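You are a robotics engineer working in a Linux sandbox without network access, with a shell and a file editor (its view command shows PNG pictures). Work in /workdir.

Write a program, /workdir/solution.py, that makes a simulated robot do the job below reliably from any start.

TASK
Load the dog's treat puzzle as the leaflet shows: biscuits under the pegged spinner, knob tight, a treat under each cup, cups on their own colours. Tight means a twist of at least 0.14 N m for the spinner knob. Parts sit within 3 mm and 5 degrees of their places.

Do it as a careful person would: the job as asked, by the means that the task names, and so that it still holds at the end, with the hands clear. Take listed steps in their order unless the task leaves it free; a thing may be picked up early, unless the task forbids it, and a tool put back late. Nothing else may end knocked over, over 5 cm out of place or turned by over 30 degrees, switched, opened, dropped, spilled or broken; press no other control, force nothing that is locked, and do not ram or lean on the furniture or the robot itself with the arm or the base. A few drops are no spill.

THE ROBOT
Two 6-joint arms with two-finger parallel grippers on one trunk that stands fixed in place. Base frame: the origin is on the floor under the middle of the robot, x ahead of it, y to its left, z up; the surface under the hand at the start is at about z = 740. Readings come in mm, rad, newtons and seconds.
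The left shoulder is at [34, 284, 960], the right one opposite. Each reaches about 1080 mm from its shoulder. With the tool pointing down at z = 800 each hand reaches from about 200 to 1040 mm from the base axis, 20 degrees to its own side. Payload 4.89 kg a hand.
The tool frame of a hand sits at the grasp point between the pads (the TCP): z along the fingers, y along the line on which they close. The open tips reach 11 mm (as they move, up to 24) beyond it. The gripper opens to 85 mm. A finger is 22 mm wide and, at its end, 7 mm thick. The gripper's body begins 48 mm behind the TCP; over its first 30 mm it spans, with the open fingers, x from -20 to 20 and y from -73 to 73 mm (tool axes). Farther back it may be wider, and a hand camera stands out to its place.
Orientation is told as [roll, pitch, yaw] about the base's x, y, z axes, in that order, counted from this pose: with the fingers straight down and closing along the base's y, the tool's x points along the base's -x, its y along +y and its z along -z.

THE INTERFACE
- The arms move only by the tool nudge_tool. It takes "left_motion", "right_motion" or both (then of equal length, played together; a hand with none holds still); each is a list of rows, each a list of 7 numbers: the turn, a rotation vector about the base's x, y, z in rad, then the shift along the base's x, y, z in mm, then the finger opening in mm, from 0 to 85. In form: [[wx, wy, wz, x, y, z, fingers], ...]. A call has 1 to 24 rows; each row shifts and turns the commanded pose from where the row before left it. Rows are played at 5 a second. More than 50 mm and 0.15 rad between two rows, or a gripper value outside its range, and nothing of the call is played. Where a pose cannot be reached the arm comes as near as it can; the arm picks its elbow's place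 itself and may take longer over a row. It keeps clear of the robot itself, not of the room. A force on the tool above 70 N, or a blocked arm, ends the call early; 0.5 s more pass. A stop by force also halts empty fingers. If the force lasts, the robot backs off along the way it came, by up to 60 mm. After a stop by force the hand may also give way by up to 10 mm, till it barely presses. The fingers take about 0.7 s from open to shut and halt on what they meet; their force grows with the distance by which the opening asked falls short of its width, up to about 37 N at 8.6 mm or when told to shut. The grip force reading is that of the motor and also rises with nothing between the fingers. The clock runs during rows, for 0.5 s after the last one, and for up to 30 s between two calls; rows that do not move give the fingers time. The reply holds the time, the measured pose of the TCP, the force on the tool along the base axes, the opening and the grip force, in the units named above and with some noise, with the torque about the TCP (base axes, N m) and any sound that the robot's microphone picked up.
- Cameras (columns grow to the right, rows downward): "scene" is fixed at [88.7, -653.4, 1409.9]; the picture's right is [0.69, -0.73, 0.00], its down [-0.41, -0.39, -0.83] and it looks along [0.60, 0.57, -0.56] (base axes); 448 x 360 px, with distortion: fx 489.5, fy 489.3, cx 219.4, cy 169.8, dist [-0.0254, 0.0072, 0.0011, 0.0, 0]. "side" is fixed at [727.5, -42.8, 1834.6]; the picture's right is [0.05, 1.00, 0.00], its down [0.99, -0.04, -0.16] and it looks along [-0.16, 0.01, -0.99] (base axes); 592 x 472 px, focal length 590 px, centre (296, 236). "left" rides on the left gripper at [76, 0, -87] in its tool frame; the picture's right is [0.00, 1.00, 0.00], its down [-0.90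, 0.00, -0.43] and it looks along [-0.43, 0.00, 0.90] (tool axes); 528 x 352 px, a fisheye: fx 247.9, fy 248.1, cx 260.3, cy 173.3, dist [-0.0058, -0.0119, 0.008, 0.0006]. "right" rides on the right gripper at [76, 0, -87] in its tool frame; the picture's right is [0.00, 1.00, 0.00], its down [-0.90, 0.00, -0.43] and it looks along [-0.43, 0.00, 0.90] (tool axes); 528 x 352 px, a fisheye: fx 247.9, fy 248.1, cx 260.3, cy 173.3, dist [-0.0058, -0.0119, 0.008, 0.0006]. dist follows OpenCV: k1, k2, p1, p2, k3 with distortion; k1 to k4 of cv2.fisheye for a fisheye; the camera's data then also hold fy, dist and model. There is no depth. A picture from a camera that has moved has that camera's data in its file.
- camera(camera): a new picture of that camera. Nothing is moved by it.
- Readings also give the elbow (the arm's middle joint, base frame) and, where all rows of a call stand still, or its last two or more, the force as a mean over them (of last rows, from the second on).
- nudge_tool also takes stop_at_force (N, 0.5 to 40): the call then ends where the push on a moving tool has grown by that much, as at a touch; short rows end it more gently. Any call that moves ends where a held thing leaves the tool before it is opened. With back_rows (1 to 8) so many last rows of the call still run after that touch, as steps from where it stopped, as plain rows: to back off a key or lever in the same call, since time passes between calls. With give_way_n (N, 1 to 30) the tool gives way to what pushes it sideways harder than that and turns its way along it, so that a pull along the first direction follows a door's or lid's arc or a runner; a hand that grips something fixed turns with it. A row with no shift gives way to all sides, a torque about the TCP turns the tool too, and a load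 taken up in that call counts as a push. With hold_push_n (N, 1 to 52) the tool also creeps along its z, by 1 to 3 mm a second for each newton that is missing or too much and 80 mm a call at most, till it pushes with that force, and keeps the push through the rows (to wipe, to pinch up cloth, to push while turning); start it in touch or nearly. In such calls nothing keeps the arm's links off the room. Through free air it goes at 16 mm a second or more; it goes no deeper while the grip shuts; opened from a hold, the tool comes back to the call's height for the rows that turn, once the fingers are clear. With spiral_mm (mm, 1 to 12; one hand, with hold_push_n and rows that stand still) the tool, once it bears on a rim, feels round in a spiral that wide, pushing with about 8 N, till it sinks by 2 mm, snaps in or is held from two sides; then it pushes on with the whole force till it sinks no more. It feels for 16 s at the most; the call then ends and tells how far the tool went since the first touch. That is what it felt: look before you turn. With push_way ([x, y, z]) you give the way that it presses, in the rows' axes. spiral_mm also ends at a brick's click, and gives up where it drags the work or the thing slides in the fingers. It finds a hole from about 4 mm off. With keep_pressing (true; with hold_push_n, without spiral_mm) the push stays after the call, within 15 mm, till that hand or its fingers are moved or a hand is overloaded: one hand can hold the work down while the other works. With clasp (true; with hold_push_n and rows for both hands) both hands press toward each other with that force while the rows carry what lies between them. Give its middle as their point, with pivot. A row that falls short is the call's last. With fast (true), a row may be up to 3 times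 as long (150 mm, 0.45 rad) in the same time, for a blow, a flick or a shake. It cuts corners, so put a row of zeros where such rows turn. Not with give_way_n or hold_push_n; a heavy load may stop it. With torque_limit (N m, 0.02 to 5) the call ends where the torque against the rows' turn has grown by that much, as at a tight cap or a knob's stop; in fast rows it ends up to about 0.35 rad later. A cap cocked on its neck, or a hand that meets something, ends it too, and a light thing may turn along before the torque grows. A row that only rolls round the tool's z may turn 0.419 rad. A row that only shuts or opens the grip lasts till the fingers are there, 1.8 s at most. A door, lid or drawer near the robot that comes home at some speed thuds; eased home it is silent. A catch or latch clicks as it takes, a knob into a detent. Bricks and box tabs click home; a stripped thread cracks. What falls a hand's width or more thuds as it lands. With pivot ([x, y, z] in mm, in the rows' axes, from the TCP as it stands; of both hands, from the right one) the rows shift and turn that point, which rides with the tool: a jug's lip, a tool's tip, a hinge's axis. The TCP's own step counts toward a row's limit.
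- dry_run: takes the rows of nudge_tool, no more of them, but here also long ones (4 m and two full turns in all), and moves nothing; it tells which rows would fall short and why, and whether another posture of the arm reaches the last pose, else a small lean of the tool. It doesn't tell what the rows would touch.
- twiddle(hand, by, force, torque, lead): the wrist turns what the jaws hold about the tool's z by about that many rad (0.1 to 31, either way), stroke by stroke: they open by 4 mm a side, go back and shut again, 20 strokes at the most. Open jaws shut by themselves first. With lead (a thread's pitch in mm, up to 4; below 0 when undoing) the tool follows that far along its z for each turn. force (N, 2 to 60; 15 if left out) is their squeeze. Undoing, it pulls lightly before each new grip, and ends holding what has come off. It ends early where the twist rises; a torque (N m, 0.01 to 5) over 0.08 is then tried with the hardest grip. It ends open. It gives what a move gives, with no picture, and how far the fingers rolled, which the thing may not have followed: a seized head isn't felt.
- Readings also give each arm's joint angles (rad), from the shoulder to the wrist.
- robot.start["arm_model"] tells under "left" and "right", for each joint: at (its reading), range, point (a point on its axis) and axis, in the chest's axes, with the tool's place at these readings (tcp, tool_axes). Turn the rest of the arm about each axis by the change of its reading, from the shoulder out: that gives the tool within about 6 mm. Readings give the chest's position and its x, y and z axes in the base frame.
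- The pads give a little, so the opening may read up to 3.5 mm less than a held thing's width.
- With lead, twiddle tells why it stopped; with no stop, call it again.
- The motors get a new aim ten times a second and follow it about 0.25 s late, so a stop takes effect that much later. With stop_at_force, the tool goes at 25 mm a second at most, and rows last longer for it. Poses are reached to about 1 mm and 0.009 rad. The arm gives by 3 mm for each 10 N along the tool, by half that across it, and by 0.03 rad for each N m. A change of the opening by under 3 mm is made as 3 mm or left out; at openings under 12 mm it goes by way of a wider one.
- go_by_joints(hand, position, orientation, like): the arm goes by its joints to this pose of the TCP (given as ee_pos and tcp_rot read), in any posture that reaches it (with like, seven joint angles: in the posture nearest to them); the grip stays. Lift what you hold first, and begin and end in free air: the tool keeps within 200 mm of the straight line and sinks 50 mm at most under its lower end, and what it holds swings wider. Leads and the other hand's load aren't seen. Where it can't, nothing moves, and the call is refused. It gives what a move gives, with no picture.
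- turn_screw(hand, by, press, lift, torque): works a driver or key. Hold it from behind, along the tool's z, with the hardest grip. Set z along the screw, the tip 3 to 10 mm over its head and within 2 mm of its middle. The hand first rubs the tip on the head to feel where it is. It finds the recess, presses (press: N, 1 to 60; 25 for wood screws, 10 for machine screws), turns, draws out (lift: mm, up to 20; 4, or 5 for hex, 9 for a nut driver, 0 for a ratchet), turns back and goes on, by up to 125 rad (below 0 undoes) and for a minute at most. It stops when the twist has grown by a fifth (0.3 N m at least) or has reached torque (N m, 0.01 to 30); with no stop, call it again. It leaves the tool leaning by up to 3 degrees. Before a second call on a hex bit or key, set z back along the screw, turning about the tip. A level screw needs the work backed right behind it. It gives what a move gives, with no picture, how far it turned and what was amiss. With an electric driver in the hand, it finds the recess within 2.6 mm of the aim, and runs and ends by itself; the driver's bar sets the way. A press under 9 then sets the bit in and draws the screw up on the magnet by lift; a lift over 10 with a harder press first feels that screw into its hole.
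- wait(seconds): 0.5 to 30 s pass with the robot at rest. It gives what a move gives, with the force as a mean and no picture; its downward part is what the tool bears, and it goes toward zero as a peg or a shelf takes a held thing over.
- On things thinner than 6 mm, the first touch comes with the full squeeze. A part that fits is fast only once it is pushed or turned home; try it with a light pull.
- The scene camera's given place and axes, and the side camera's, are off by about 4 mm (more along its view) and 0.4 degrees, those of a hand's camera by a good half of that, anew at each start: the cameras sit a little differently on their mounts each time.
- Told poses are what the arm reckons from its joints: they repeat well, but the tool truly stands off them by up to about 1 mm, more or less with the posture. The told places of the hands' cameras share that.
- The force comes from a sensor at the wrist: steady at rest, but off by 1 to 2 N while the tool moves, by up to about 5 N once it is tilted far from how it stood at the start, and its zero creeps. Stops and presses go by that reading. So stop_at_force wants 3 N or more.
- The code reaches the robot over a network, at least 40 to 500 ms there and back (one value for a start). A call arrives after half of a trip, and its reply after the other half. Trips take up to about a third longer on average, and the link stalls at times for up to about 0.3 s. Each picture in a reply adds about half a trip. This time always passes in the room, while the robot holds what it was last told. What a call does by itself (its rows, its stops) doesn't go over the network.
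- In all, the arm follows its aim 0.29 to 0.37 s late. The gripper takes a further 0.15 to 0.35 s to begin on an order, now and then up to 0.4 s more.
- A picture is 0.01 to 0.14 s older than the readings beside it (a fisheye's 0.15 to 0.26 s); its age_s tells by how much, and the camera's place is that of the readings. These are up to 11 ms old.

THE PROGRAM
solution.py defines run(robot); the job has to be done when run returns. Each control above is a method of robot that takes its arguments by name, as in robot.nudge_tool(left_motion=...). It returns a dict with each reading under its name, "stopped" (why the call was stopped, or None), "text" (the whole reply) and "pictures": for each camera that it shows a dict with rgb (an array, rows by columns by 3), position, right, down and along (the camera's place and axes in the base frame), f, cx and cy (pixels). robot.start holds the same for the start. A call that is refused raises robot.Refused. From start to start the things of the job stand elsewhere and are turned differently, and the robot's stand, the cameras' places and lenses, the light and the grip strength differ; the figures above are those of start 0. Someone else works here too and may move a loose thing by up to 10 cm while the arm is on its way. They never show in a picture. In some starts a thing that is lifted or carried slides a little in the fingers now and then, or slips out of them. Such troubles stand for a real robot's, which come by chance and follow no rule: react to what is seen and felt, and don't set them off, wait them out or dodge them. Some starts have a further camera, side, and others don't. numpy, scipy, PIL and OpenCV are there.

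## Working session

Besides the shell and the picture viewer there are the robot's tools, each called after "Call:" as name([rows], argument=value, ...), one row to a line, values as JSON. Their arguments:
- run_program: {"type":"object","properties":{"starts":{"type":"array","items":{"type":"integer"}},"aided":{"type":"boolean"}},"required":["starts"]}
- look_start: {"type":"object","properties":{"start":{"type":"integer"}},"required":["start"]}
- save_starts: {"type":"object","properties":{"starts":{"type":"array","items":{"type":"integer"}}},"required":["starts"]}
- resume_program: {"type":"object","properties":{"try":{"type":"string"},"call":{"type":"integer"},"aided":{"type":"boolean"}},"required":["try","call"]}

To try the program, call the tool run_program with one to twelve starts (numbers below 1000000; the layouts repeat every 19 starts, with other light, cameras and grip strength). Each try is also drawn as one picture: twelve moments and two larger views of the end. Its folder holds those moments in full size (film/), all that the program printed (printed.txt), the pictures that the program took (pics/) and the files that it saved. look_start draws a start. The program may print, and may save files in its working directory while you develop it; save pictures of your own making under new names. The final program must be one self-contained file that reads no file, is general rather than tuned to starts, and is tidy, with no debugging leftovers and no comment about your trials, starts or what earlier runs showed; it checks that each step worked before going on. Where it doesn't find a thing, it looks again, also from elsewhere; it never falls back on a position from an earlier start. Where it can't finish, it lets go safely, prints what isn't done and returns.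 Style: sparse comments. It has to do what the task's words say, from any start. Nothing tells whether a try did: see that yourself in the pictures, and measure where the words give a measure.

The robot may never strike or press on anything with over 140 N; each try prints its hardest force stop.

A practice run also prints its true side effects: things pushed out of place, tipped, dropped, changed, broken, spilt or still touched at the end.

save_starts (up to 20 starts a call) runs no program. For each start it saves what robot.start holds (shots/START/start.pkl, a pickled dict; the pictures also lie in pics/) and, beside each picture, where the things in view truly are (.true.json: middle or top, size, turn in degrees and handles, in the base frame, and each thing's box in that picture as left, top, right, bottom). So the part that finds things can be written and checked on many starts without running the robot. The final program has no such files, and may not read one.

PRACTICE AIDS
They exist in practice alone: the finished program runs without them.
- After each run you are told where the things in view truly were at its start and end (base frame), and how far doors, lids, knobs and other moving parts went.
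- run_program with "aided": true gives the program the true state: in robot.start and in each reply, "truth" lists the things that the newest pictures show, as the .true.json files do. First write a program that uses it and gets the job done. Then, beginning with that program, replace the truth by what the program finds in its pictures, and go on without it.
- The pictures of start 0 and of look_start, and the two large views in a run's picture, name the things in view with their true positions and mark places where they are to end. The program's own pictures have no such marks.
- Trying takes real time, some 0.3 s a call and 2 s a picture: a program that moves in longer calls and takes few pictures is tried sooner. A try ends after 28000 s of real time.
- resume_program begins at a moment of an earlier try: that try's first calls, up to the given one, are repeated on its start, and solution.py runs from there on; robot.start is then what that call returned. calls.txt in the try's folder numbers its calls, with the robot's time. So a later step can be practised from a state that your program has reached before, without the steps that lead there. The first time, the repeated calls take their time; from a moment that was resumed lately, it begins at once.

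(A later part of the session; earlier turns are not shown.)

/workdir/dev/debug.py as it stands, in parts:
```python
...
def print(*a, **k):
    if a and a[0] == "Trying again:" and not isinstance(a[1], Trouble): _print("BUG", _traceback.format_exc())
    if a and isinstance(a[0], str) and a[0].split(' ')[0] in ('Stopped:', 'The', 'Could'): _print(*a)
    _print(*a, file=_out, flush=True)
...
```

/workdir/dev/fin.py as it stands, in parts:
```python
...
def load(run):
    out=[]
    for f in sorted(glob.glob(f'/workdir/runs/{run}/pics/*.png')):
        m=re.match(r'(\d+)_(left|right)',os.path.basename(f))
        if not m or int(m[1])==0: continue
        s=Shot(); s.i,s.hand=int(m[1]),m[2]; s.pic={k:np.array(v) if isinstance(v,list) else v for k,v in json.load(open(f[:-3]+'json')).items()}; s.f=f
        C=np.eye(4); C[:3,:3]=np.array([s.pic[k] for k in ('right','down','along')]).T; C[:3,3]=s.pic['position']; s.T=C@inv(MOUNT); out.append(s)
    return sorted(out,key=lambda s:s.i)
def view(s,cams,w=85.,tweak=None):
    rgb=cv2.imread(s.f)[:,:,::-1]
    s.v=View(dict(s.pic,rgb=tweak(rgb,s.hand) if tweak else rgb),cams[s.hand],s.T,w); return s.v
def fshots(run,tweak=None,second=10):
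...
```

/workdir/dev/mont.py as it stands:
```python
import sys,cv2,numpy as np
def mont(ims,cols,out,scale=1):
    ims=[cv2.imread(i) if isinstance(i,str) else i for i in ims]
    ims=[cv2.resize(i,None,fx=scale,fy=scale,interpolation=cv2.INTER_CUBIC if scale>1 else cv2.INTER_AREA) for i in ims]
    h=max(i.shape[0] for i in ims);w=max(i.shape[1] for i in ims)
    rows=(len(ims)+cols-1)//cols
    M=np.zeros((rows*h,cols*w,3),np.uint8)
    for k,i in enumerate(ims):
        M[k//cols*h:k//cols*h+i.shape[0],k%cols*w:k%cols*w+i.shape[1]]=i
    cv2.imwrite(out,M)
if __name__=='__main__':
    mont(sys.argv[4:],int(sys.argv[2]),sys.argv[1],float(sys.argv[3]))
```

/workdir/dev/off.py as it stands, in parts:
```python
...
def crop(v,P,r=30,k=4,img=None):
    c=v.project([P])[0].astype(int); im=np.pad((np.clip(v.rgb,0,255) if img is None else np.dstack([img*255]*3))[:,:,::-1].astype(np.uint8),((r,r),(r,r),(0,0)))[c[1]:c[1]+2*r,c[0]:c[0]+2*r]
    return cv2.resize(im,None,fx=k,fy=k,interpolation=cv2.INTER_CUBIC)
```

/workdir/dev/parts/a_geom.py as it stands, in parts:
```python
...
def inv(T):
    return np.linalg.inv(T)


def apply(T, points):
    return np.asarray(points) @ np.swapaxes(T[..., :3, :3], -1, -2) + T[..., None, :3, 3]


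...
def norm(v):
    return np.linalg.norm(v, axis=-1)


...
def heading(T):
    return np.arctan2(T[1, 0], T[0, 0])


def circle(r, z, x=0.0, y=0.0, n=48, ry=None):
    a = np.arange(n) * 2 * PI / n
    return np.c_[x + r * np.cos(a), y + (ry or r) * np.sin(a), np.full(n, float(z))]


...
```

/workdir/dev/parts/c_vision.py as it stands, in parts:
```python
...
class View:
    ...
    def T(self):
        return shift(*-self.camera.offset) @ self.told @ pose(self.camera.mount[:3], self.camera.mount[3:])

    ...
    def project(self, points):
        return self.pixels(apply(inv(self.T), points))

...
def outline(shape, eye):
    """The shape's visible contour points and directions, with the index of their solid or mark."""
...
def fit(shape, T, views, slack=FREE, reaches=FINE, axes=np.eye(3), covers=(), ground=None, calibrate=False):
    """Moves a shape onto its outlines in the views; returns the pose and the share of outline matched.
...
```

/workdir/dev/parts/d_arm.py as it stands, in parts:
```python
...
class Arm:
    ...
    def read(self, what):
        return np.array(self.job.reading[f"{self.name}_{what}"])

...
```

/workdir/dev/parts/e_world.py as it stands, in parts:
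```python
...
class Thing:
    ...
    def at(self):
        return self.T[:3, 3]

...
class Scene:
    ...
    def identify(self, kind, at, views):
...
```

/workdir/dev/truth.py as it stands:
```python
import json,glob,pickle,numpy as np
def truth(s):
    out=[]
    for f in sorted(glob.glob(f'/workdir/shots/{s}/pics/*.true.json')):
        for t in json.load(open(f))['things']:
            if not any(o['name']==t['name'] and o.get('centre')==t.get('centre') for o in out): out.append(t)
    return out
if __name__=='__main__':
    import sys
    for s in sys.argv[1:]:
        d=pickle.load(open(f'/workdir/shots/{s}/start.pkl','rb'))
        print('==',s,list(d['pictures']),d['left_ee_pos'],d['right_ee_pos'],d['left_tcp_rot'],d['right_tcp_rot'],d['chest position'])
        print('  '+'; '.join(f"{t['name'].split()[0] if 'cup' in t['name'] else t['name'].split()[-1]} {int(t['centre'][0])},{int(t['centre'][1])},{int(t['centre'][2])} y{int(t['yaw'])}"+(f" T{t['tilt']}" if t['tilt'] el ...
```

View /workdir/runs/036_start81/film.png

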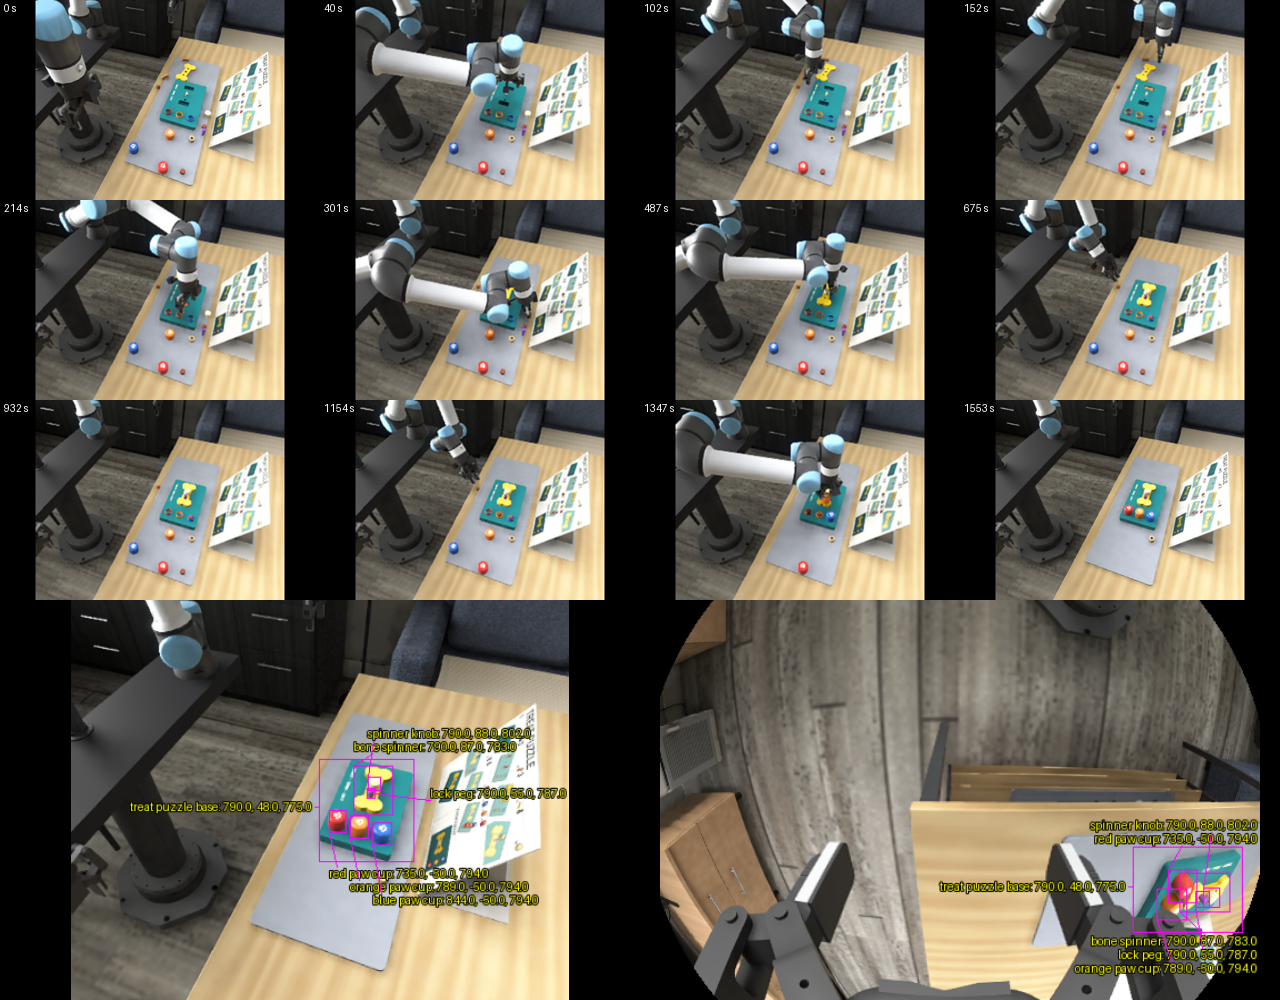

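```bash
cd /workdir/dev; cat > t41.py <<'EOF'
from fin import *
import sys
out=load(sys.argv[1]); a,b=int(sys.argv[2]),int(sys.argv[3])
calls={int(l.split()[0]):l.split()[1] for l in open(f'/workdir/runs/{sys.argv[1]}/calls.txt')}
for s in out:
    if a<=s.i<=b: print(s.i,calls.get(s.i),s.hand[0],s.T[:3,3].round(0),'z',s.T[:3,2].round(2),'y',s.T[:3,1].round(2))
EOF
awk '$2>640 && $2<1200' ../runs/036_start81/calls.txt | sed -n '1p;$p'; python t41.py 036_start81 200 480; grep -n "def crop" -A8 off.py
```

```text
214 640.2 s camera
486 1199.7 s nudge_tool
202 615.9 r [ 953. -177.  908.] z [ 0.43  0.09 -0.9 ] y [-0.21  0.98 -0.  ]
204 620.5 r [920. -16. 908.] z [ 0.43  0.09 -0.9 ] y [-0.21  0.98  0.  ]
207 627.3 r [ 914. -100.  852.] z [ 0.15  0.02 -0.99] y [-0.12  0.99  0.  ]
215 642.4 r [730.  99. 860.] z [ 0.    0.15 -0.99] y [-1.  0.  0.]
217 645.0 r [859.  29. 860.] z [ 0.    0.14 -0.99] y [-1.  0. -0.]
225 662.4 r [732.  99. 859.] z [ 0.    0.14 -0.99] y [-1.  0. -0.]
237 687.5 l [871. 114. 908.] z [ 0.14 -0.05 -0.99] y [ 0.29  0.96 -0.  ]
239 690.1 l [826. -34. 909.] z [ 0.15 -0.04 -0.99] y [0.29 0.96 0.  ]
242 697.0 r [ 954. -135.  888.] z [ 0.42  0.11 -0.9 ] y [-0.25  0.97  0.  ]
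244 700.8 r [914.  26. 888.] z [ 0.42  0.11 -0.9 ] y [-0.25  0.97  0.  ]
246 704.0 r [912. -59. 830.] z [ 0.15  0.05 -0.99] y [-0.33  0.95 -0.  ]
253 717.3 r [912. -59. 802.] z [ 0.14  0.05 -0.99] y [-0.32  0.95 -0.  ]
255 720.6 r [870.  18. 838.] z [ 0.15  0.04 -0.99] y [-0.25  0.97  0.  ]
261 732.2 r [864.  39. 919.] z [ 0.29  0.08 -0.95] y [-0.28  0.96  0.  ]
263 736.7 r [ 908. -115.  918.] z [ 0.29  0.09 -0.95] y [-0.28  0.96  0.  ]
265 739.5 r [728. 116. 844.] z [-0. -0. -1.] y [ 0.72  0.69 -0.  ]
267 741.6 r [618.  11. 843.] z [-0.  0. -1.] y [ 0.72  0.69 -0.  ]
271 750.6 l [603. 127. 820.] z [ 0.61 -0.08 -0.79] y [-0.01  0.99 -0.12]
277 761.9 l [600. 124. 792.] z [ 0.61 -0.08 -0.79] y [-0.01  0.99 -0.12]
279 765.6 l [598. 127. 819.] z [ 0.61 -0.08 -0.79] y [-0.02  0.99 -0.12]
286 782.5 l [599. 124. 791.] z [ 0.61 -0.1  -0.79] y [ 0.02  0.99 -0.12]
288 785.4 l [598. 127. 819.] z [ 0.6  -0.09 -0.79] y [ 0.01  0.99 -0.11]
296 804.9 l [598. 124. 791.] z [ 0.6  -0.09 -0.79] y [-0.    0.99 -0.11]
298 810.3 l [599. 127. 819.] z [ 0.61 -0.09 -0.79] y [-0.    0.99 -0.12]
305 821.4 l [598. 124. 791.] z [ 0.61 -0.1  -0.79] y [ 0.02  0.99 -0.12]
307 826.7 l [599. 128. 819.] z [ 0.61 -0.09 -0.79] y [ 0.01  0.99 -0.11]
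315 839.7 l [598. 125. 792.] z [ 0.6  -0.11 -0.79] y [ 0.03  0.99 -0.11]
317 844.9 l [599. 129. 819.] z [ 0.6  -0.11 -0.79] y [ 0.03  0.99 -0.11]
324 856.5 l [598. 125. 791.] z [ 0.6  -0.11 -0.79] y [ 0.02  0.99 -0.11]
329 868.5 r [ 870. -107.  906.] z [ 0.14  0.05 -0.99] y [-0.3   0.95  0.  ]
331 871.1 r [825.  42. 906.] z [ 0.15  0.04 -0.99] y [-0.3   0.95 -0.  ]
335 878.5 l [656. 220. 843.] z [-0.  0. -1.] y [-0.41  0.91  0.  ]
337 882.7 l [717.  83. 844.] z [-0. -0. -1.] y [-0.41  0.91 -0.  ]
339 886.0 l [605. 140. 813.] z [ 0.09 -0.93 -0.35] y [-0.97  0.   -0.26]
346 899.2 l [613. 140. 787.] z [ 0.09 -0.93 -0.35] y [-0.97  0.   -0.26]
348 902.5 l [605. 140. 813.] z [ 0.08 -0.93 -0.35] y [-0.97  0.01 -0.26]
356 922.7 l [611. 140. 787.] z [ 0.12 -0.93 -0.35] y [-0.97 -0.03 -0.26]
358 925.4 l [604. 140. 814.] z [ 0.12 -0.93 -0.35] y [-0.97 -0.03 -0.26]
365 942.8 l [611. 140. 787.] z [ 0.13 -0.93 -0.35] y [-0.97 -0.04 -0.26]
367 946.5 l [603. 139. 813.] z [ 0.13 -0.93 -0.35] y [-0.97 -0.04 -0.25]
374 959.3 l [609. 139. 786.] z [ 0.16 -0.92 -0.35] y [-0.96 -0.07 -0.26]
376 963.1 l [603. 138. 814.] z [ 0.16 -0.92 -0.35] y [-0.96 -0.07 -0.25]
384 977.9 l [609. 139. 787.] z [ 0.16 -0.92 -0.35] y [-0.97 -0.07 -0.25]
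386 982.4 l [602. 138. 814.] z [ 0.16 -0.92 -0.35] y [-0.96 -0.08 -0.25]
393 994.6 l [610. 139. 786.] z [ 0.13 -0.93 -0.35] y [-0.96 -0.03 -0.26]
398 1002.2 r [ 870. -106.  905.] z [ 0.14  0.05 -0.99] y [-0.3   0.95  0.  ]
400 1007.4 r [825.  42. 907.] z [ 0.14  0.04 -0.99] y [-0.3   0.95 -0.  ]
402 1011.2 r [726.  98. 842.] z [ 0.  0. -1.] y [-0.56  0.83 -0.  ]
404 1014.5 r [641. 222. 843.] z [ 0.    0.01 -1.  ] y [-0.55  0.83  0.  ]
408 1022.5 l [602. 123. 816.] z [ 0.72 -0.06 -0.69] y [ 0.03  1.   -0.05]
415 1035.3 l [596. 122. 788.] z [ 0.72 -0.08 -0.69] y [ 0.05  1.   -0.06]
417 1040.5 l [597. 124. 816.] z [ 0.72 -0.07 -0.69] y [ 0.04  1.   -0.06]
424 1057.3 l [596. 122. 788.] z [ 0.72 -0.08 -0.69] y [ 0.05  1.   -0.06]
426 1060.1 l [597. 124. 816.] z [ 0.72 -0.08 -0.69] y [ 0.06  1.   -0.06]
434 1078.4 l [596. 122. 787.] z [ 0.72 -0.08 -0.69] y [ 0.06  1.   -0.06]
436 1084.2 l [598. 125. 816.] z [ 0.72 -0.09 -0.69] y [ 0.07  1.   -0.06]
442 1096.2 l [597. 122. 788.] z [ 0.72 -0.09 -0.68] y [ 0.08  1.   -0.05]
444 1100.1 l [598. 125. 816.] z [ 0.72 -0.09 -0.69] y [ 0.08  1.   -0.06]
451 1115.5 l [598. 123. 788.] z [ 0.72 -0.1  -0.68] y [ 0.08  1.   -0.06]
453 1118.3 l [598. 126. 816.] z [ 0.72 -0.1  -0.69] y [ 0.08  1.   -0.06]
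459 1136.7 l [599. 122. 772.] z [ 0.72 -0.08 -0.69] y [ 0.06  1.   -0.06]
461 1141.0 l [746. 286. 806.] z [-0.63  0.   -0.78] y [-0.  1.  0.]
467 1155.6 r [ 871. -106.  906.] z [ 0.14  0.04 -0.99] y [-0.3   0.96 -0.  ]
469 1160.8 r [824.  42. 906.] z [ 0.14  0.04 -0.99] y [-0.3   0.95 -0.  ]
472 1167.5 l [663. 198. 848.] z [-0. -0. -1.] y [ 0.99  0.17 -0.  ]
474 1173.5 l [812. 224. 848.] z [-0.  0. -1.] y [0.99 0.16 0.  ]
477 1177.7 r [ 934. -376.  866.] z [ 0.15  0.   -0.99] y [0.02 1.   0.  ]
479 1181.7 r [ 938. -220.  867.] z [ 0.15  0.   -0.99] y [0.01 1.   0.  ]
34:def crop(v,P,r=30,k=4,img=None):
35-    c=v.project([P])[0].astype(int); im=np.pad((np.clip(v.rgb,0,255) if img is None else np.dstack([img*255]*3))[:,:,::-1].astype(np.uint8),((r,r),(r,r),(0,0)))[c[1]:c[1]+2*r,c[0]:c[0]+2*r]
36-    return cv2.resize(im,None,fx=k,fy=k,interpolation=cv2.INTER_CUBIC)
```

```bash
cd /workdir/dev; cat > t42.py <<'EOF'
import sys,glob,cv2,numpy as np
run=sys.argv[1]; ims=[]
for i in sys.argv[2:]:
    f=glob.glob(f'/workdir/runs/{run}/pics/{int(i):03d}_*.png')[0]; im=cv2.imread(f)
    im=cv2.resize(im[40:300,130:400],None,fx=1.5,fy=1.5,interpolation=cv2.INTER_CUBIC); cv2.putText(im,i,(5,20),0,.7,(0,255,255),2); ims.append(im)
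while len(ims)%4: ims.append(0*ims[0])
cv2.imwrite('/workdir/v/a.png',np.vstack([np.hstack(ims[i:i+4]) for i in range(0,len(ims),4)]))
EOF
python t42.py 036_start81 265 267 271 277 324 339 346 393 408 451 459 461
```

```text
(no output)
```

View /workdir/v/a.png

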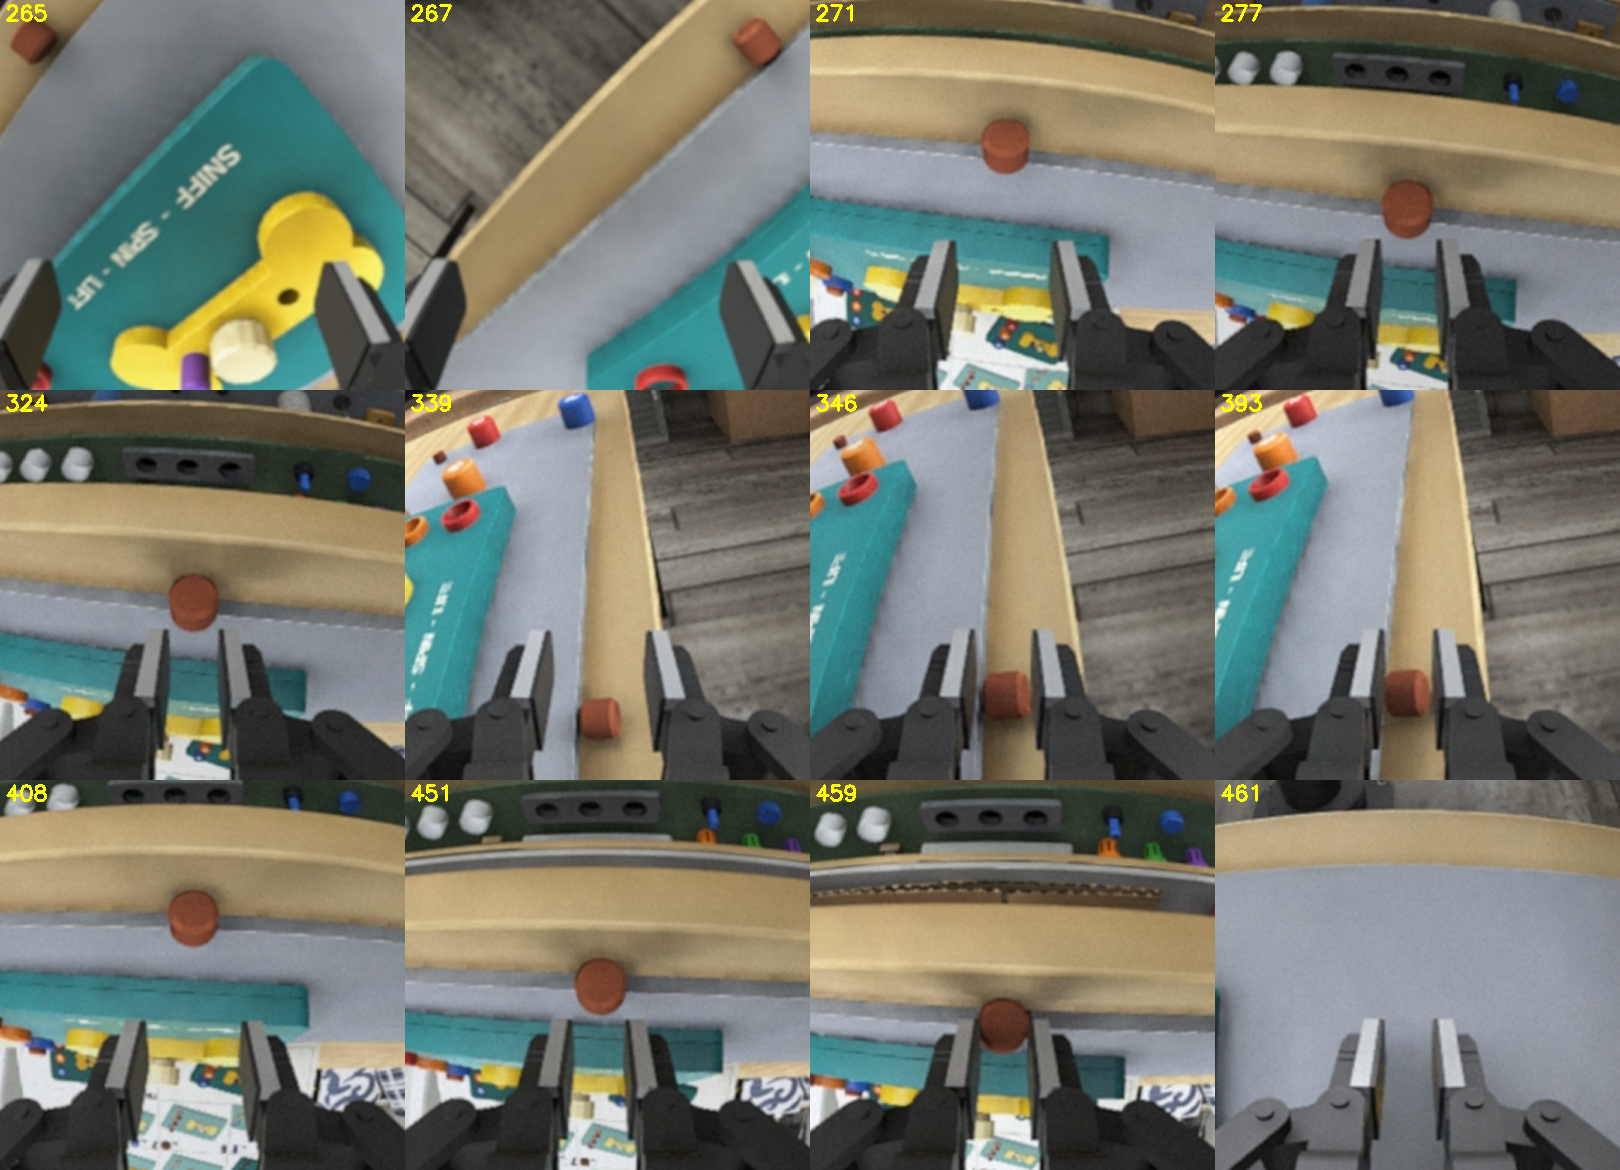

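```bash
cd /workdir/dev; cat off.py | head -40; cat > t43.py <<'EOF'
from fin import *
import sys,off
run=sys.argv[1]; kind=sys.argv[2]; at=np.array(eval(sys.argv[3]),float)
sc,out,cams,sv=fshots(run); by={s.i:s for s in out}; print(sc.cal,sc.table,sc.mat[:3,3],np.degrees(heading(sc.mat)),[c.mount.round(3) for c in cams.values()])
ims=[]
for p in sys.argv[4:]:
    vs=[view(by[int(i)],cams) for i in p.split(',')]
    t=sc.identify(kind,at,vs); print(p,t.at.round(1),t.T[:3,2].round(2),round(t.score,2))
    for v in vs:
        im=crop(v,t.at,24,8); c=v.project([t.at])[0].astype(int); P,_,_=outline(t.shape,(inv(t.T)@v.T)[:3,3])
        for q in v.project(apply(t.T,P)): cv2.circle(im,tuple(((q-c+24.5)*8).astype(int)),1,(0,255,0),-1)
        ims.append(im)
while len(ims)%4: ims.append(0*ims[0])
cv2.imwrite('/workdir/v/a.png',np.vstack([np.hstack(ims[i:i+4]) for i in range(0,len(ims),4)]))
EOF
python t43.py 036_start81 treat "(621,118,750)" 265,267 335,337 402,404
```

```text
import os
for f in sorted(os.listdir('/workdir/dev/parts')): exec(compile(open(f'/workdir/dev/parts/{f}').read(),f,'exec'))
import pickle,glob,time
from truth import truth
from mont import mont
np.set_printoptions(precision=2,suppress=True,linewidth=200)
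def tp(t): return pose(t['centre'],(0,0,np.radians(t['yaw'])))
def kindof(t): return t['name'].split()[0] if 'cup' in t['name'] else t['name'].split()[-1]
def loadset(s):
    log,_=pickle.load(open(f'/workdir/dev/data/{s}.pkl','rb')); cams={h:Camera() for h in HANDS}
    for e in log:
        p=dict(e['pic']); p['rgb']=cv2.imdecode(p['rgb'],1); e['v']=View(p,cams[e['hand']],e['T'],e['w'])
    return log,cams
SETS=sorted(int(f.split('/')[-1][:-4]) for f in glob.glob('/workdir/dev/data/*.pkl'))
def draw(v,items=(),k=2,crop=None):
    im=cv2.resize(np.clip(v.rgb[:,:,::-1],0,255).astype(np.uint8),None,fx=k,fy=k,interpolation=cv2.INTER_CUBIC)
    c,_=cv2.findContours(cv2.resize(v.blind,None,fx=k,fy=k,interpolation=0),cv2.RETR_LIST,cv2.CHAIN_APPROX_NONE); cv2.drawContours(im,c,-1,(0,255,0),1)
    for sh,T in items:
        P=outline(sh,inv(T)[:3]@np.r_[v.eye,1])[0]
        for p in v.project(apply(T,P)): cv2.circle(im,tuple(np.round(p*k+(k-1)/2).astype(int).tolist()),0,(255,255,255),-1)
    if crop:
        p=(v.project([items[0][1][:3,3]])[0]*k).astype(int); im=np.pad(im,((crop,crop),(crop,crop),(0,0)))[max(p[1],0):max(p[1],0)+2*crop,max(p[0],0):max(p[0],0)+2*crop]
    return im
def prep(s):
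    log,cams=loadset(s); tr=truth(s); b=[t for t in tr if 'base' in t['name']][0]; B=raised0(tp(b),776); sv=[e['v'] for e in log if e['tag']=='survey']
    G=apply(B,np.vstack([walk(oblong(140+d,88+d,-28),8)[0] for d in (20,35)]))
    for h in HANDS:
        px=np.vstack([v.sample(v.project(G)[None])[0][v.shows(v.project(G))] for v in sv if v.camera is cams[h]]); px=px[norm(chroma(px))<.07]; cams[h].gain[:]=1/np.median(px/px.mean(1,keepdims=True),0)
        cams[h].B=fit(base_shape(CUPS),B,[e['v'] for e in log if e['tag']=='calib' and e['hand']==h],FLAT,(10,6,3,2,1.5,1.5),calibrate=True)[0]
    for e in log:
        p=dict(e['pic']); p['rgb']=cv2.imdecode(p['rgb'],1); e['v']=View(p,cams[e['hand']],e['T'],e['w'])
    return log,cams,tr
def raised0(T,z): return shift(z=z-T[2,3])@T
def crop(v,P,r=30,k=4,img=None):
    c=v.project([P])[0].astype(int); im=np.pad((np.clip(v.rgb,0,255) if img is None else np.dstack([img*255]*3))[:,:,::-1].astype(np.uint8),((r,r),(r,r),(0,0)))[c[1]:c[1]+2*r,c[0]:c[0]+2*r]
    return cv2.resize(im,None,fx=k,fy=k,interpolation=cv2.INTER_CUBIC)
leaflet 0.69 [-12.73   1.74   0.  ] 0.1
leaflet 0.59 [-13.67   2.9    0.01] 0.17
{'right': 0.84, 'left': 0.84} 740.0 [779.78  47.57 748.01] -90.23704315911814 [array([ 2.15, -0.16, -0.25, -0.  , -0.01, -0.  ]), array([ 2.82, -1.62,  7.09, -0.01,  0.  , -0.  ])]
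  seen treat [621.42 118.94 750.84] 0.1 0.8
265,267 [621.4 118.9 750.8] [-0.99 -0.    0.1 ] 0.8
  seen treat [621.42 120.32 750.96] 0.06 0.79
335,337 [621.4 120.3 751. ] [-1.    0.03  0.06] 0.79
  seen treat [622.98 117.28 750.79] 0.16 0.75
402,404 [623.  117.3 750.8] [-0.99  0.03  0.16] 0.75
```

View /workdir/v/a.png

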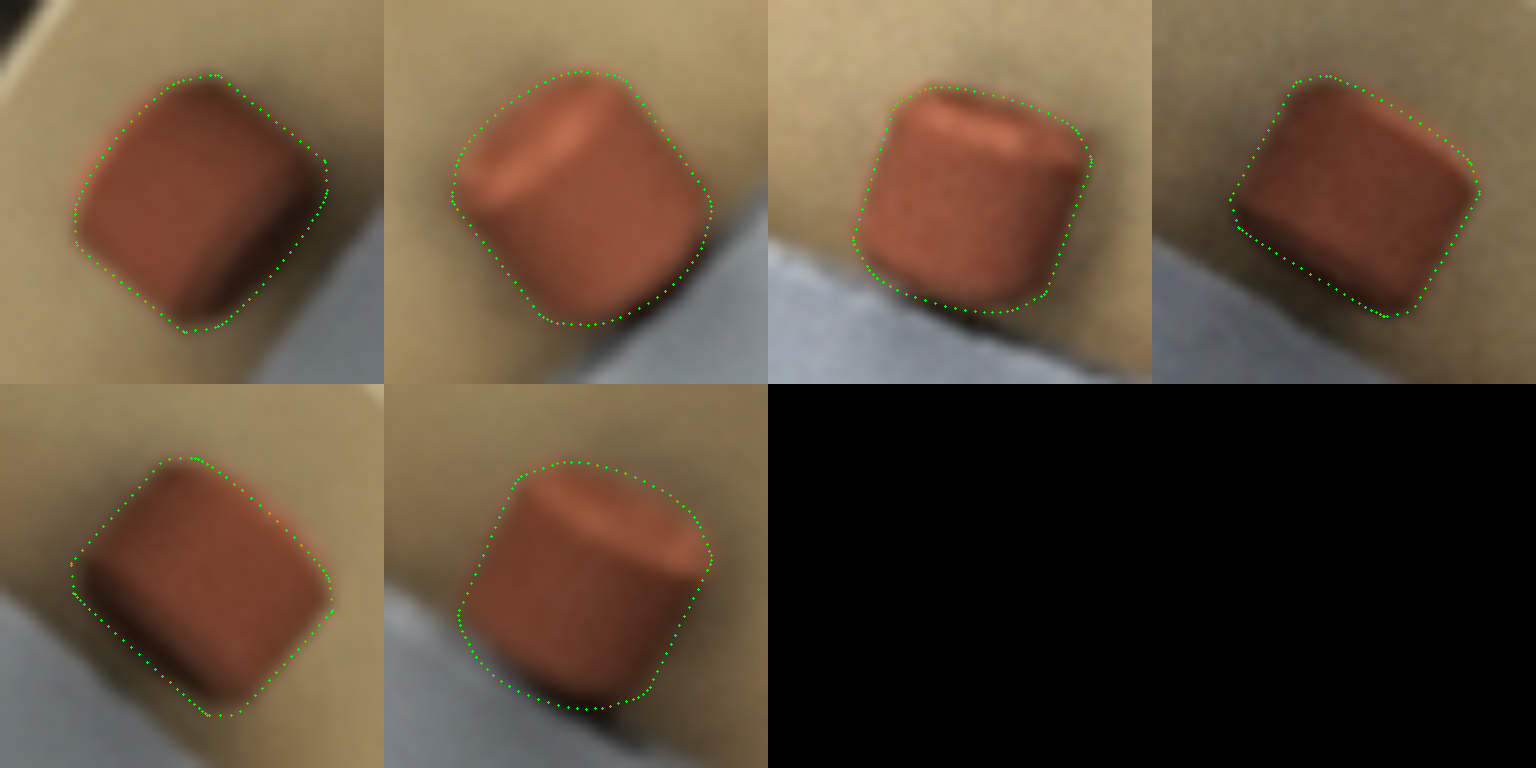

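```bash
cd /workdir/dev; cat > t44.py <<'EOF'
import re,glob,numpy as np,sys
np.set_printoptions(precision=1,suppress=True,linewidth=200)
num=lambda s: np.array([float(x) for x in re.findall(r'-?\d+\.?\d*',s)])
R=[]
for f in sorted(glob.glob('/workdir/runs/0[23]*/notes.txt')):
    L=open(f).read().split('\n'); truth={}; seen=[]; pend=None
    for l in L:
        if l.startswith('  [pic'):
            for m in re.finditer(r'(\w+) \[(-?\d+), (-?\d+), (-?\d+)\] y(-?\d+) t(\d+)',l): truth.setdefault(m[1],[]).append((np.array([float(m[i]) for i in (2,3,4)]),int(m[6])))
        elif l.startswith('  seen'): seen.append((l.split()[1],num(l)))
        elif l.startswith('move'): pend=l if ' False ' in l else None
        elif l.startswith('pregrasp') and pend:
            k=l.split()[1]; v=num(l); mv=num(pend); pend=None
            c=[s for kk,s in seen[-6:] if kk==k]
            if not c or k not in truth: continue
            s=c[-1]; t,tilt=min(truth[k][::-1],key=lambda p:round(np.linalg.norm(p[0]-s[:3])/3))
            if np.linalg.norm(t-s[:3])>6 or k=='peg' and tilt<5: continue
            R.append((k,tilt,s[:3]-t,s[:3]+v[1:4]-t,f.split('/')[-2]))
for k in sorted({r[0] for r in R}):
    S=[r for r in R if r[0]==k]; a=np.array([np.linalg.norm(r[2]) for r in S]); b=np.array([np.linalg.norm(r[3]) for r in S]); print(k,len(S),'stereo',a.mean().round(2),a.max().round(1),'after last look',b.mean().round(2),b.max().round(1))
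for r in R:
    if r[0]=='treat': print(r[4],r[1],r[2],r[3])
EOF
python t44.py | head -70
```

```text
biscuit 16 stereo 1.0 1.7 after last look 1.24 2.5
blue 10 stereo 1.15 2.0 after last look 1.08 1.9
knob 7 stereo 1.79 4.7 after last look 1.87 4.7
orange 5 stereo 1.04 1.3 after last look 0.91 1.3
peg 5 stereo 0.68 1.0 after last look 0.85 1.2
red 3 stereo 1.18 1.8 after last look 1.05 1.5
spinner 3 stereo 0.72 1.0 after last look 0.83 1.0
treat 21 stereo 0.99 1.7 after last look 1.16 2.4
020_start24 90 [-0.  -0.8  0.9] [-0.1 -0.9  0.9]
020_start24 90 [-0.3  0.2  0.6] [-1.8 -1.4  0.6]
020_start37 28 [0.4 0.2 1.4] [-0.5 -0.3  1.4]
020_start37 0 [0.2 0.  1.6] [ 0.  -0.2  1.6]
020_start42 90 [-0.2  0.3  0.1] [-0.8  0.   0.1]
020_start51 90 [-0.1  0.5 -0.6] [ 1.4  0.6 -0.6]
020_start52 90 [ 0.  -0.1  0.2] [-0.4 -0.2  0.2]
021_start37 28 [0.4 0.2 1.4] [-0.5 -0.3  1.4]
021_start37 0 [0.2 0.  1.6] [ 0.  -0.2  1.6]
022_start57 90 [-0.2  0.6 -0.2] [ 0.2 -0.2 -0.2]
022_start58 90 [-0.5 -0.7 -0.4] [ 0.3 -1.1 -0.4]
022_start59 0 [ 1.  -1.1  0.3] [ 0.5 -0.3  0.3]
022_start61 90 [ 0.7 -0.3 -0.7] [ 0.8 -0.1 -0.7]
022_start62 90 [0.8 0.7 0.3] [-0.2  1.4  0.3]
022_start63 90 [ 0.5 -0.7  0.9] [ 0.4 -0.8  0.9]
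022_start64 90 [-0.5  0.3  0.8] [-0.3  0.1  0.8]
022_start64 90 [-0.7  0.8  1. ] [0.  1.1 1. ]
022_start67 180 [-0.  -0.4  0.1] [-0.2 -0.4  0.1]
022_start68 90 [-0.4 -0.3 -0.4] [-0.5 -0.2 -0.4]
022_start68 180 [-0.6  0.  -0.3] [-0.6  0.6 -0.3]
035_start2009 90 [-0.3  0.4 -0.3] [-0.9  0.1 -0.3]
```

```bash
cd /workdir/dev; cat > t45.py <<'EOF'
from fin import *
import sys,off
run='036_start81'
sc,out,cams,sv=fshots(run); by={s.i:s for s in out}; ims=[]
for st,pg in (((265,267),(271,279,288)),((402,404),(408,417,426)),((335,337),(339,348))):
    t=sc.identify('treat',np.array([621,118,750.]),[view(by[i],cams) for i in st])
    for slack in ((5,5,.02,2e-4,2e-4,.1),(5,5,5,2e-4,2e-4,.1),(2,2,2,2e-4,2e-4,.1),(2,2,2,.1,.1,.1)):
        T=t.T; o=[]
        for i in pg:
            v=view(by[i],cams,33.); T,q=fit(t.shape,T,[v],slack,(8,5,3,2,1.5)); o.append(((T[:3,3]-[621,118,750]).round(1).tolist(),round(q,2)))
        print(st,slack,o,T[:3,2])
    for i in pg[:2]:
        v=view(by[i],cams,33.); im=crop(v,t.at,30,6); c=v.project([t.at])[0].astype(int); P,_,_=outline(t.shape,(inv(t.T)@v.T)[:3,3])
        for q in v.project(apply(t.T,P)): cv2.circle(im,tuple(((q-c+30.5)*6).astype(int)),1,(0,255,0),-1)
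        ims.append(im)
cv2.imwrite('/workdir/v/a.png',np.vstack([np.hstack(ims[i:i+3]) for i in range(0,len(ims),3)]))
EOF
python t45.py
```

```text
leaflet 0.69 [-12.73   1.74   0.  ] 0.1
leaflet 0.59 [-13.67   2.9    0.01] 0.17
  seen treat [621.42 118.94 750.84] 0.1 0.8
(265, 267) (5, 5, 0.02, 0.0002, 0.0002, 0.1) [([-1.8, 2.2, 0.8], 0.92), ([-2.3, 1.5, 0.8], 0.96), ([-2.0, 1.4, 0.8], 0.96)] [-0.99  0.    0.1 ]
(265, 267) (5, 5, 5, 0.0002, 0.0002, 0.1) [([-2.1, 2.2, 1.1], 0.92), ([-2.3, 1.5, 0.8], 0.96), ([-2.1, 1.4, 0.9], 0.97)] [-0.99  0.    0.1 ]
(265, 267) (2, 2, 2, 0.0002, 0.0002, 0.1) [([-1.8, 2.2, 0.9], 0.92), ([-2.1, 1.5, 0.7], 0.96), ([-2.1, 1.4, 0.9], 0.96)] [-0.99  0.    0.1 ]
(265, 267) (2, 2, 2, 0.1, 0.1, 0.1) [([-1.6, 2.2, 0.7], 0.92), ([-1.8, 1.5, 0.4], 0.96), ([-1.7, 1.3, 0.6], 0.96)] [-1.   -0.    0.05]
  seen treat [622.98 117.28 750.79] 0.16 0.75
(402, 404) (5, 5, 0.02, 0.0002, 0.0002, 0.1) [([-1.3, 1.2, 0.8], 0.9), ([-1.5, 1.2, 0.8], 0.93), ([-1.1, 1.3, 0.8], 0.93)] [-0.98  0.07  0.16]
(402, 404) (5, 5, 5, 0.0002, 0.0002, 0.1) [([-1.8, 1.2, 1.0], 0.91), ([-1.7, 1.2, 0.8], 0.93), ([-1.6, 1.4, 1.1], 0.93)] [-0.98  0.07  0.16]
(402, 404) (2, 2, 2, 0.0002, 0.0002, 0.1) [([-1.1, 1.2, 0.7], 0.89), ([-1.5, 1.2, 0.7], 0.92), ([-1.4, 1.4, 1.0], 0.94)] [-0.98  0.07  0.16]
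(402, 404) (2, 2, 2, 0.1, 0.1, 0.1) [([-0.1, 1.1, 0.1], 0.94), ([0.3, 1.0, -0.3], 0.96), ([0.6, 1.1, -0.1], 0.95)] [-1.    0.06  0.06]
  seen treat [621.42 120.32 750.96] 0.06 0.79
(335, 337) (5, 5, 0.02, 0.0002, 0.0002, 0.1) [([0.2, 3.4, 1.0], 0.88), ([-0.1, 3.8, 1.0], 0.86)] [-1.    0.06  0.06]
(335, 337) (5, 5, 5, 0.0002, 0.0002, 0.1) [([0.3, 3.1, 0.3], 0.86), ([0.3, 2.8, -1.3], 0.88)] [-1.    0.05  0.06]
(335, 337) (2, 2, 2, 0.0002, 0.0002, 0.1) [([0.3, 3.2, 0.6], 0.88), ([0.2, 3.2, -0.5], 0.87)] [-1.    0.06  0.06]
(335, 337) (2, 2, 2, 0.1, 0.1, 0.1) [([0.3, 3.1, 0.4], 0.89), ([0.2, 3.1, -0.6], 0.88)] [-1.    0.06  0.06]
```

```bash
cd /workdir/dev; cat > t46.py <<'EOF'
"""Pictures of a final-build run in which the fingers are nearly shut on nothing: a contact sheet of all finger-close pictures."""
from fin import *
import sys
run=sys.argv[1]; a,b=int(sys.argv[2]),int(sys.argv[3]); ims=[]
for s in load(run):
    if a<=s.i<=b and s.T[2,3]<845:
        im=cv2.imread(s.f)[90:290,170:350].copy(); cv2.putText(im,f'{s.i}{s.hand[0]} {s.T[0,3]:.0f},{s.T[1,3]:.0f},{s.T[2,3]:.0f}',(2,12),0,.42,(0,255,255),1); ims.append(im)
while len(ims)%9: ims.append(0*ims[0])
cv2.imwrite(f'/workdir/v/{sys.argv[4]}.png',np.vstack([np.hstack(ims[i:i+9]) for i in range(0,len(ims),9)]))
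EOF
python t46.py 036_start89 170 310 a; python t46.py 036_start92 180 340 b; python t46.py 036_start82 70 370 c; python - <<'EOF'
import cv2,numpy as np
ims=[cv2.imread(f'/workdir/v/{c}.png') for c in 'ab']
cv2.imwrite('/workdir/v/a.png',np.vstack([ims[0],np.full((10,ims[0].shape[1],3),255,np.uint8),ims[1]]))
EOF
```

```text
(no output)
```

View /workdir/v/a.png

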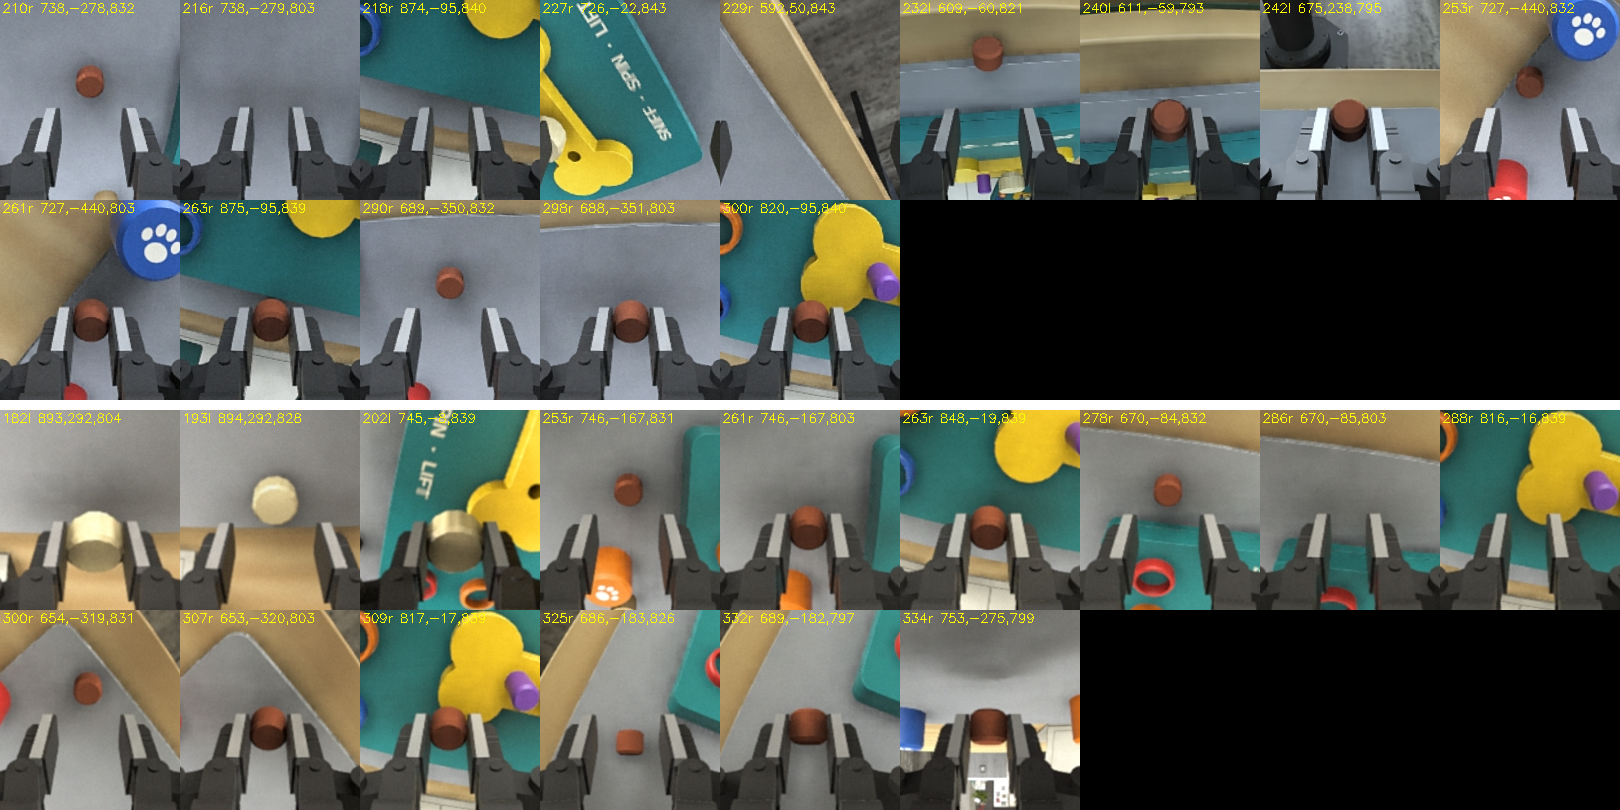

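```bash
cd /workdir; grep -B9 -A8 "the treat slipped out" runs/035_start2072/notes.txt | cut -c1-170; echo; grep -hE "^along" runs/0[23]*/notes.txt | awk '{ if ($3<0.3 && $4<0.3) n++; t++ } END {print n, t}'; grep -E "^along" runs/0[23]*/notes.txt | awk '$3<0.3 && $4<0.3'
```

```text
move treat left 5.0 direct 20 True [-3.51  0.94 24.05] [ 0.14 -0.04 -0.99]
  [pic 51 call 177 left] 
pregrasp treat 0.97 [0.74 0.29 0.  ] 0.49
grip treat 0.8 19.1 [-0.08 -0.27 -0.28] 0.0
  [pic 52 call 184 left] treat [725, -198, 756] y37 t0
along treat 0.0 0.0 0.0
  [pic 53 call 186 left] 
hold treat 0.0 [0. 0. 0.] [-0.  0. -0.] 0.1
wide treat 0.0 [0. 0. 0.] [-0.  0. -0.]
Trying again: the treat slipped out
  [pic 54 call 190 left] 
  [pic 55 call 192 left] 
base 0.88 [ 0.28 -0.77  0.05] 0.05
seated treat 0.0 [ 0.  0. -0.] [-0. -0. -0.]
  seen orange [ 810.31 -290.75  760.37] 0.11 0.08
  seen orange [ 861.19 -359.89  762.03] -0.06 0.08
  seen orange [1192.17 -225.5   758.16] -0.9 -0.01
  [pic 56 call 194 left] 

5 227
runs/020_start24/notes.txt:along treat 0.0 0.24 0.1
runs/020_start28/notes.txt:along treat 0.0 0.0 0.1
runs/020_start52/notes.txt:along treat 0.0 0.0 0.2
runs/022_start60/notes.txt:along biscuit 0.0 0.0 0.1
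runs/035_start2072/notes.txt:along treat 0.0 0.0 0.0
```

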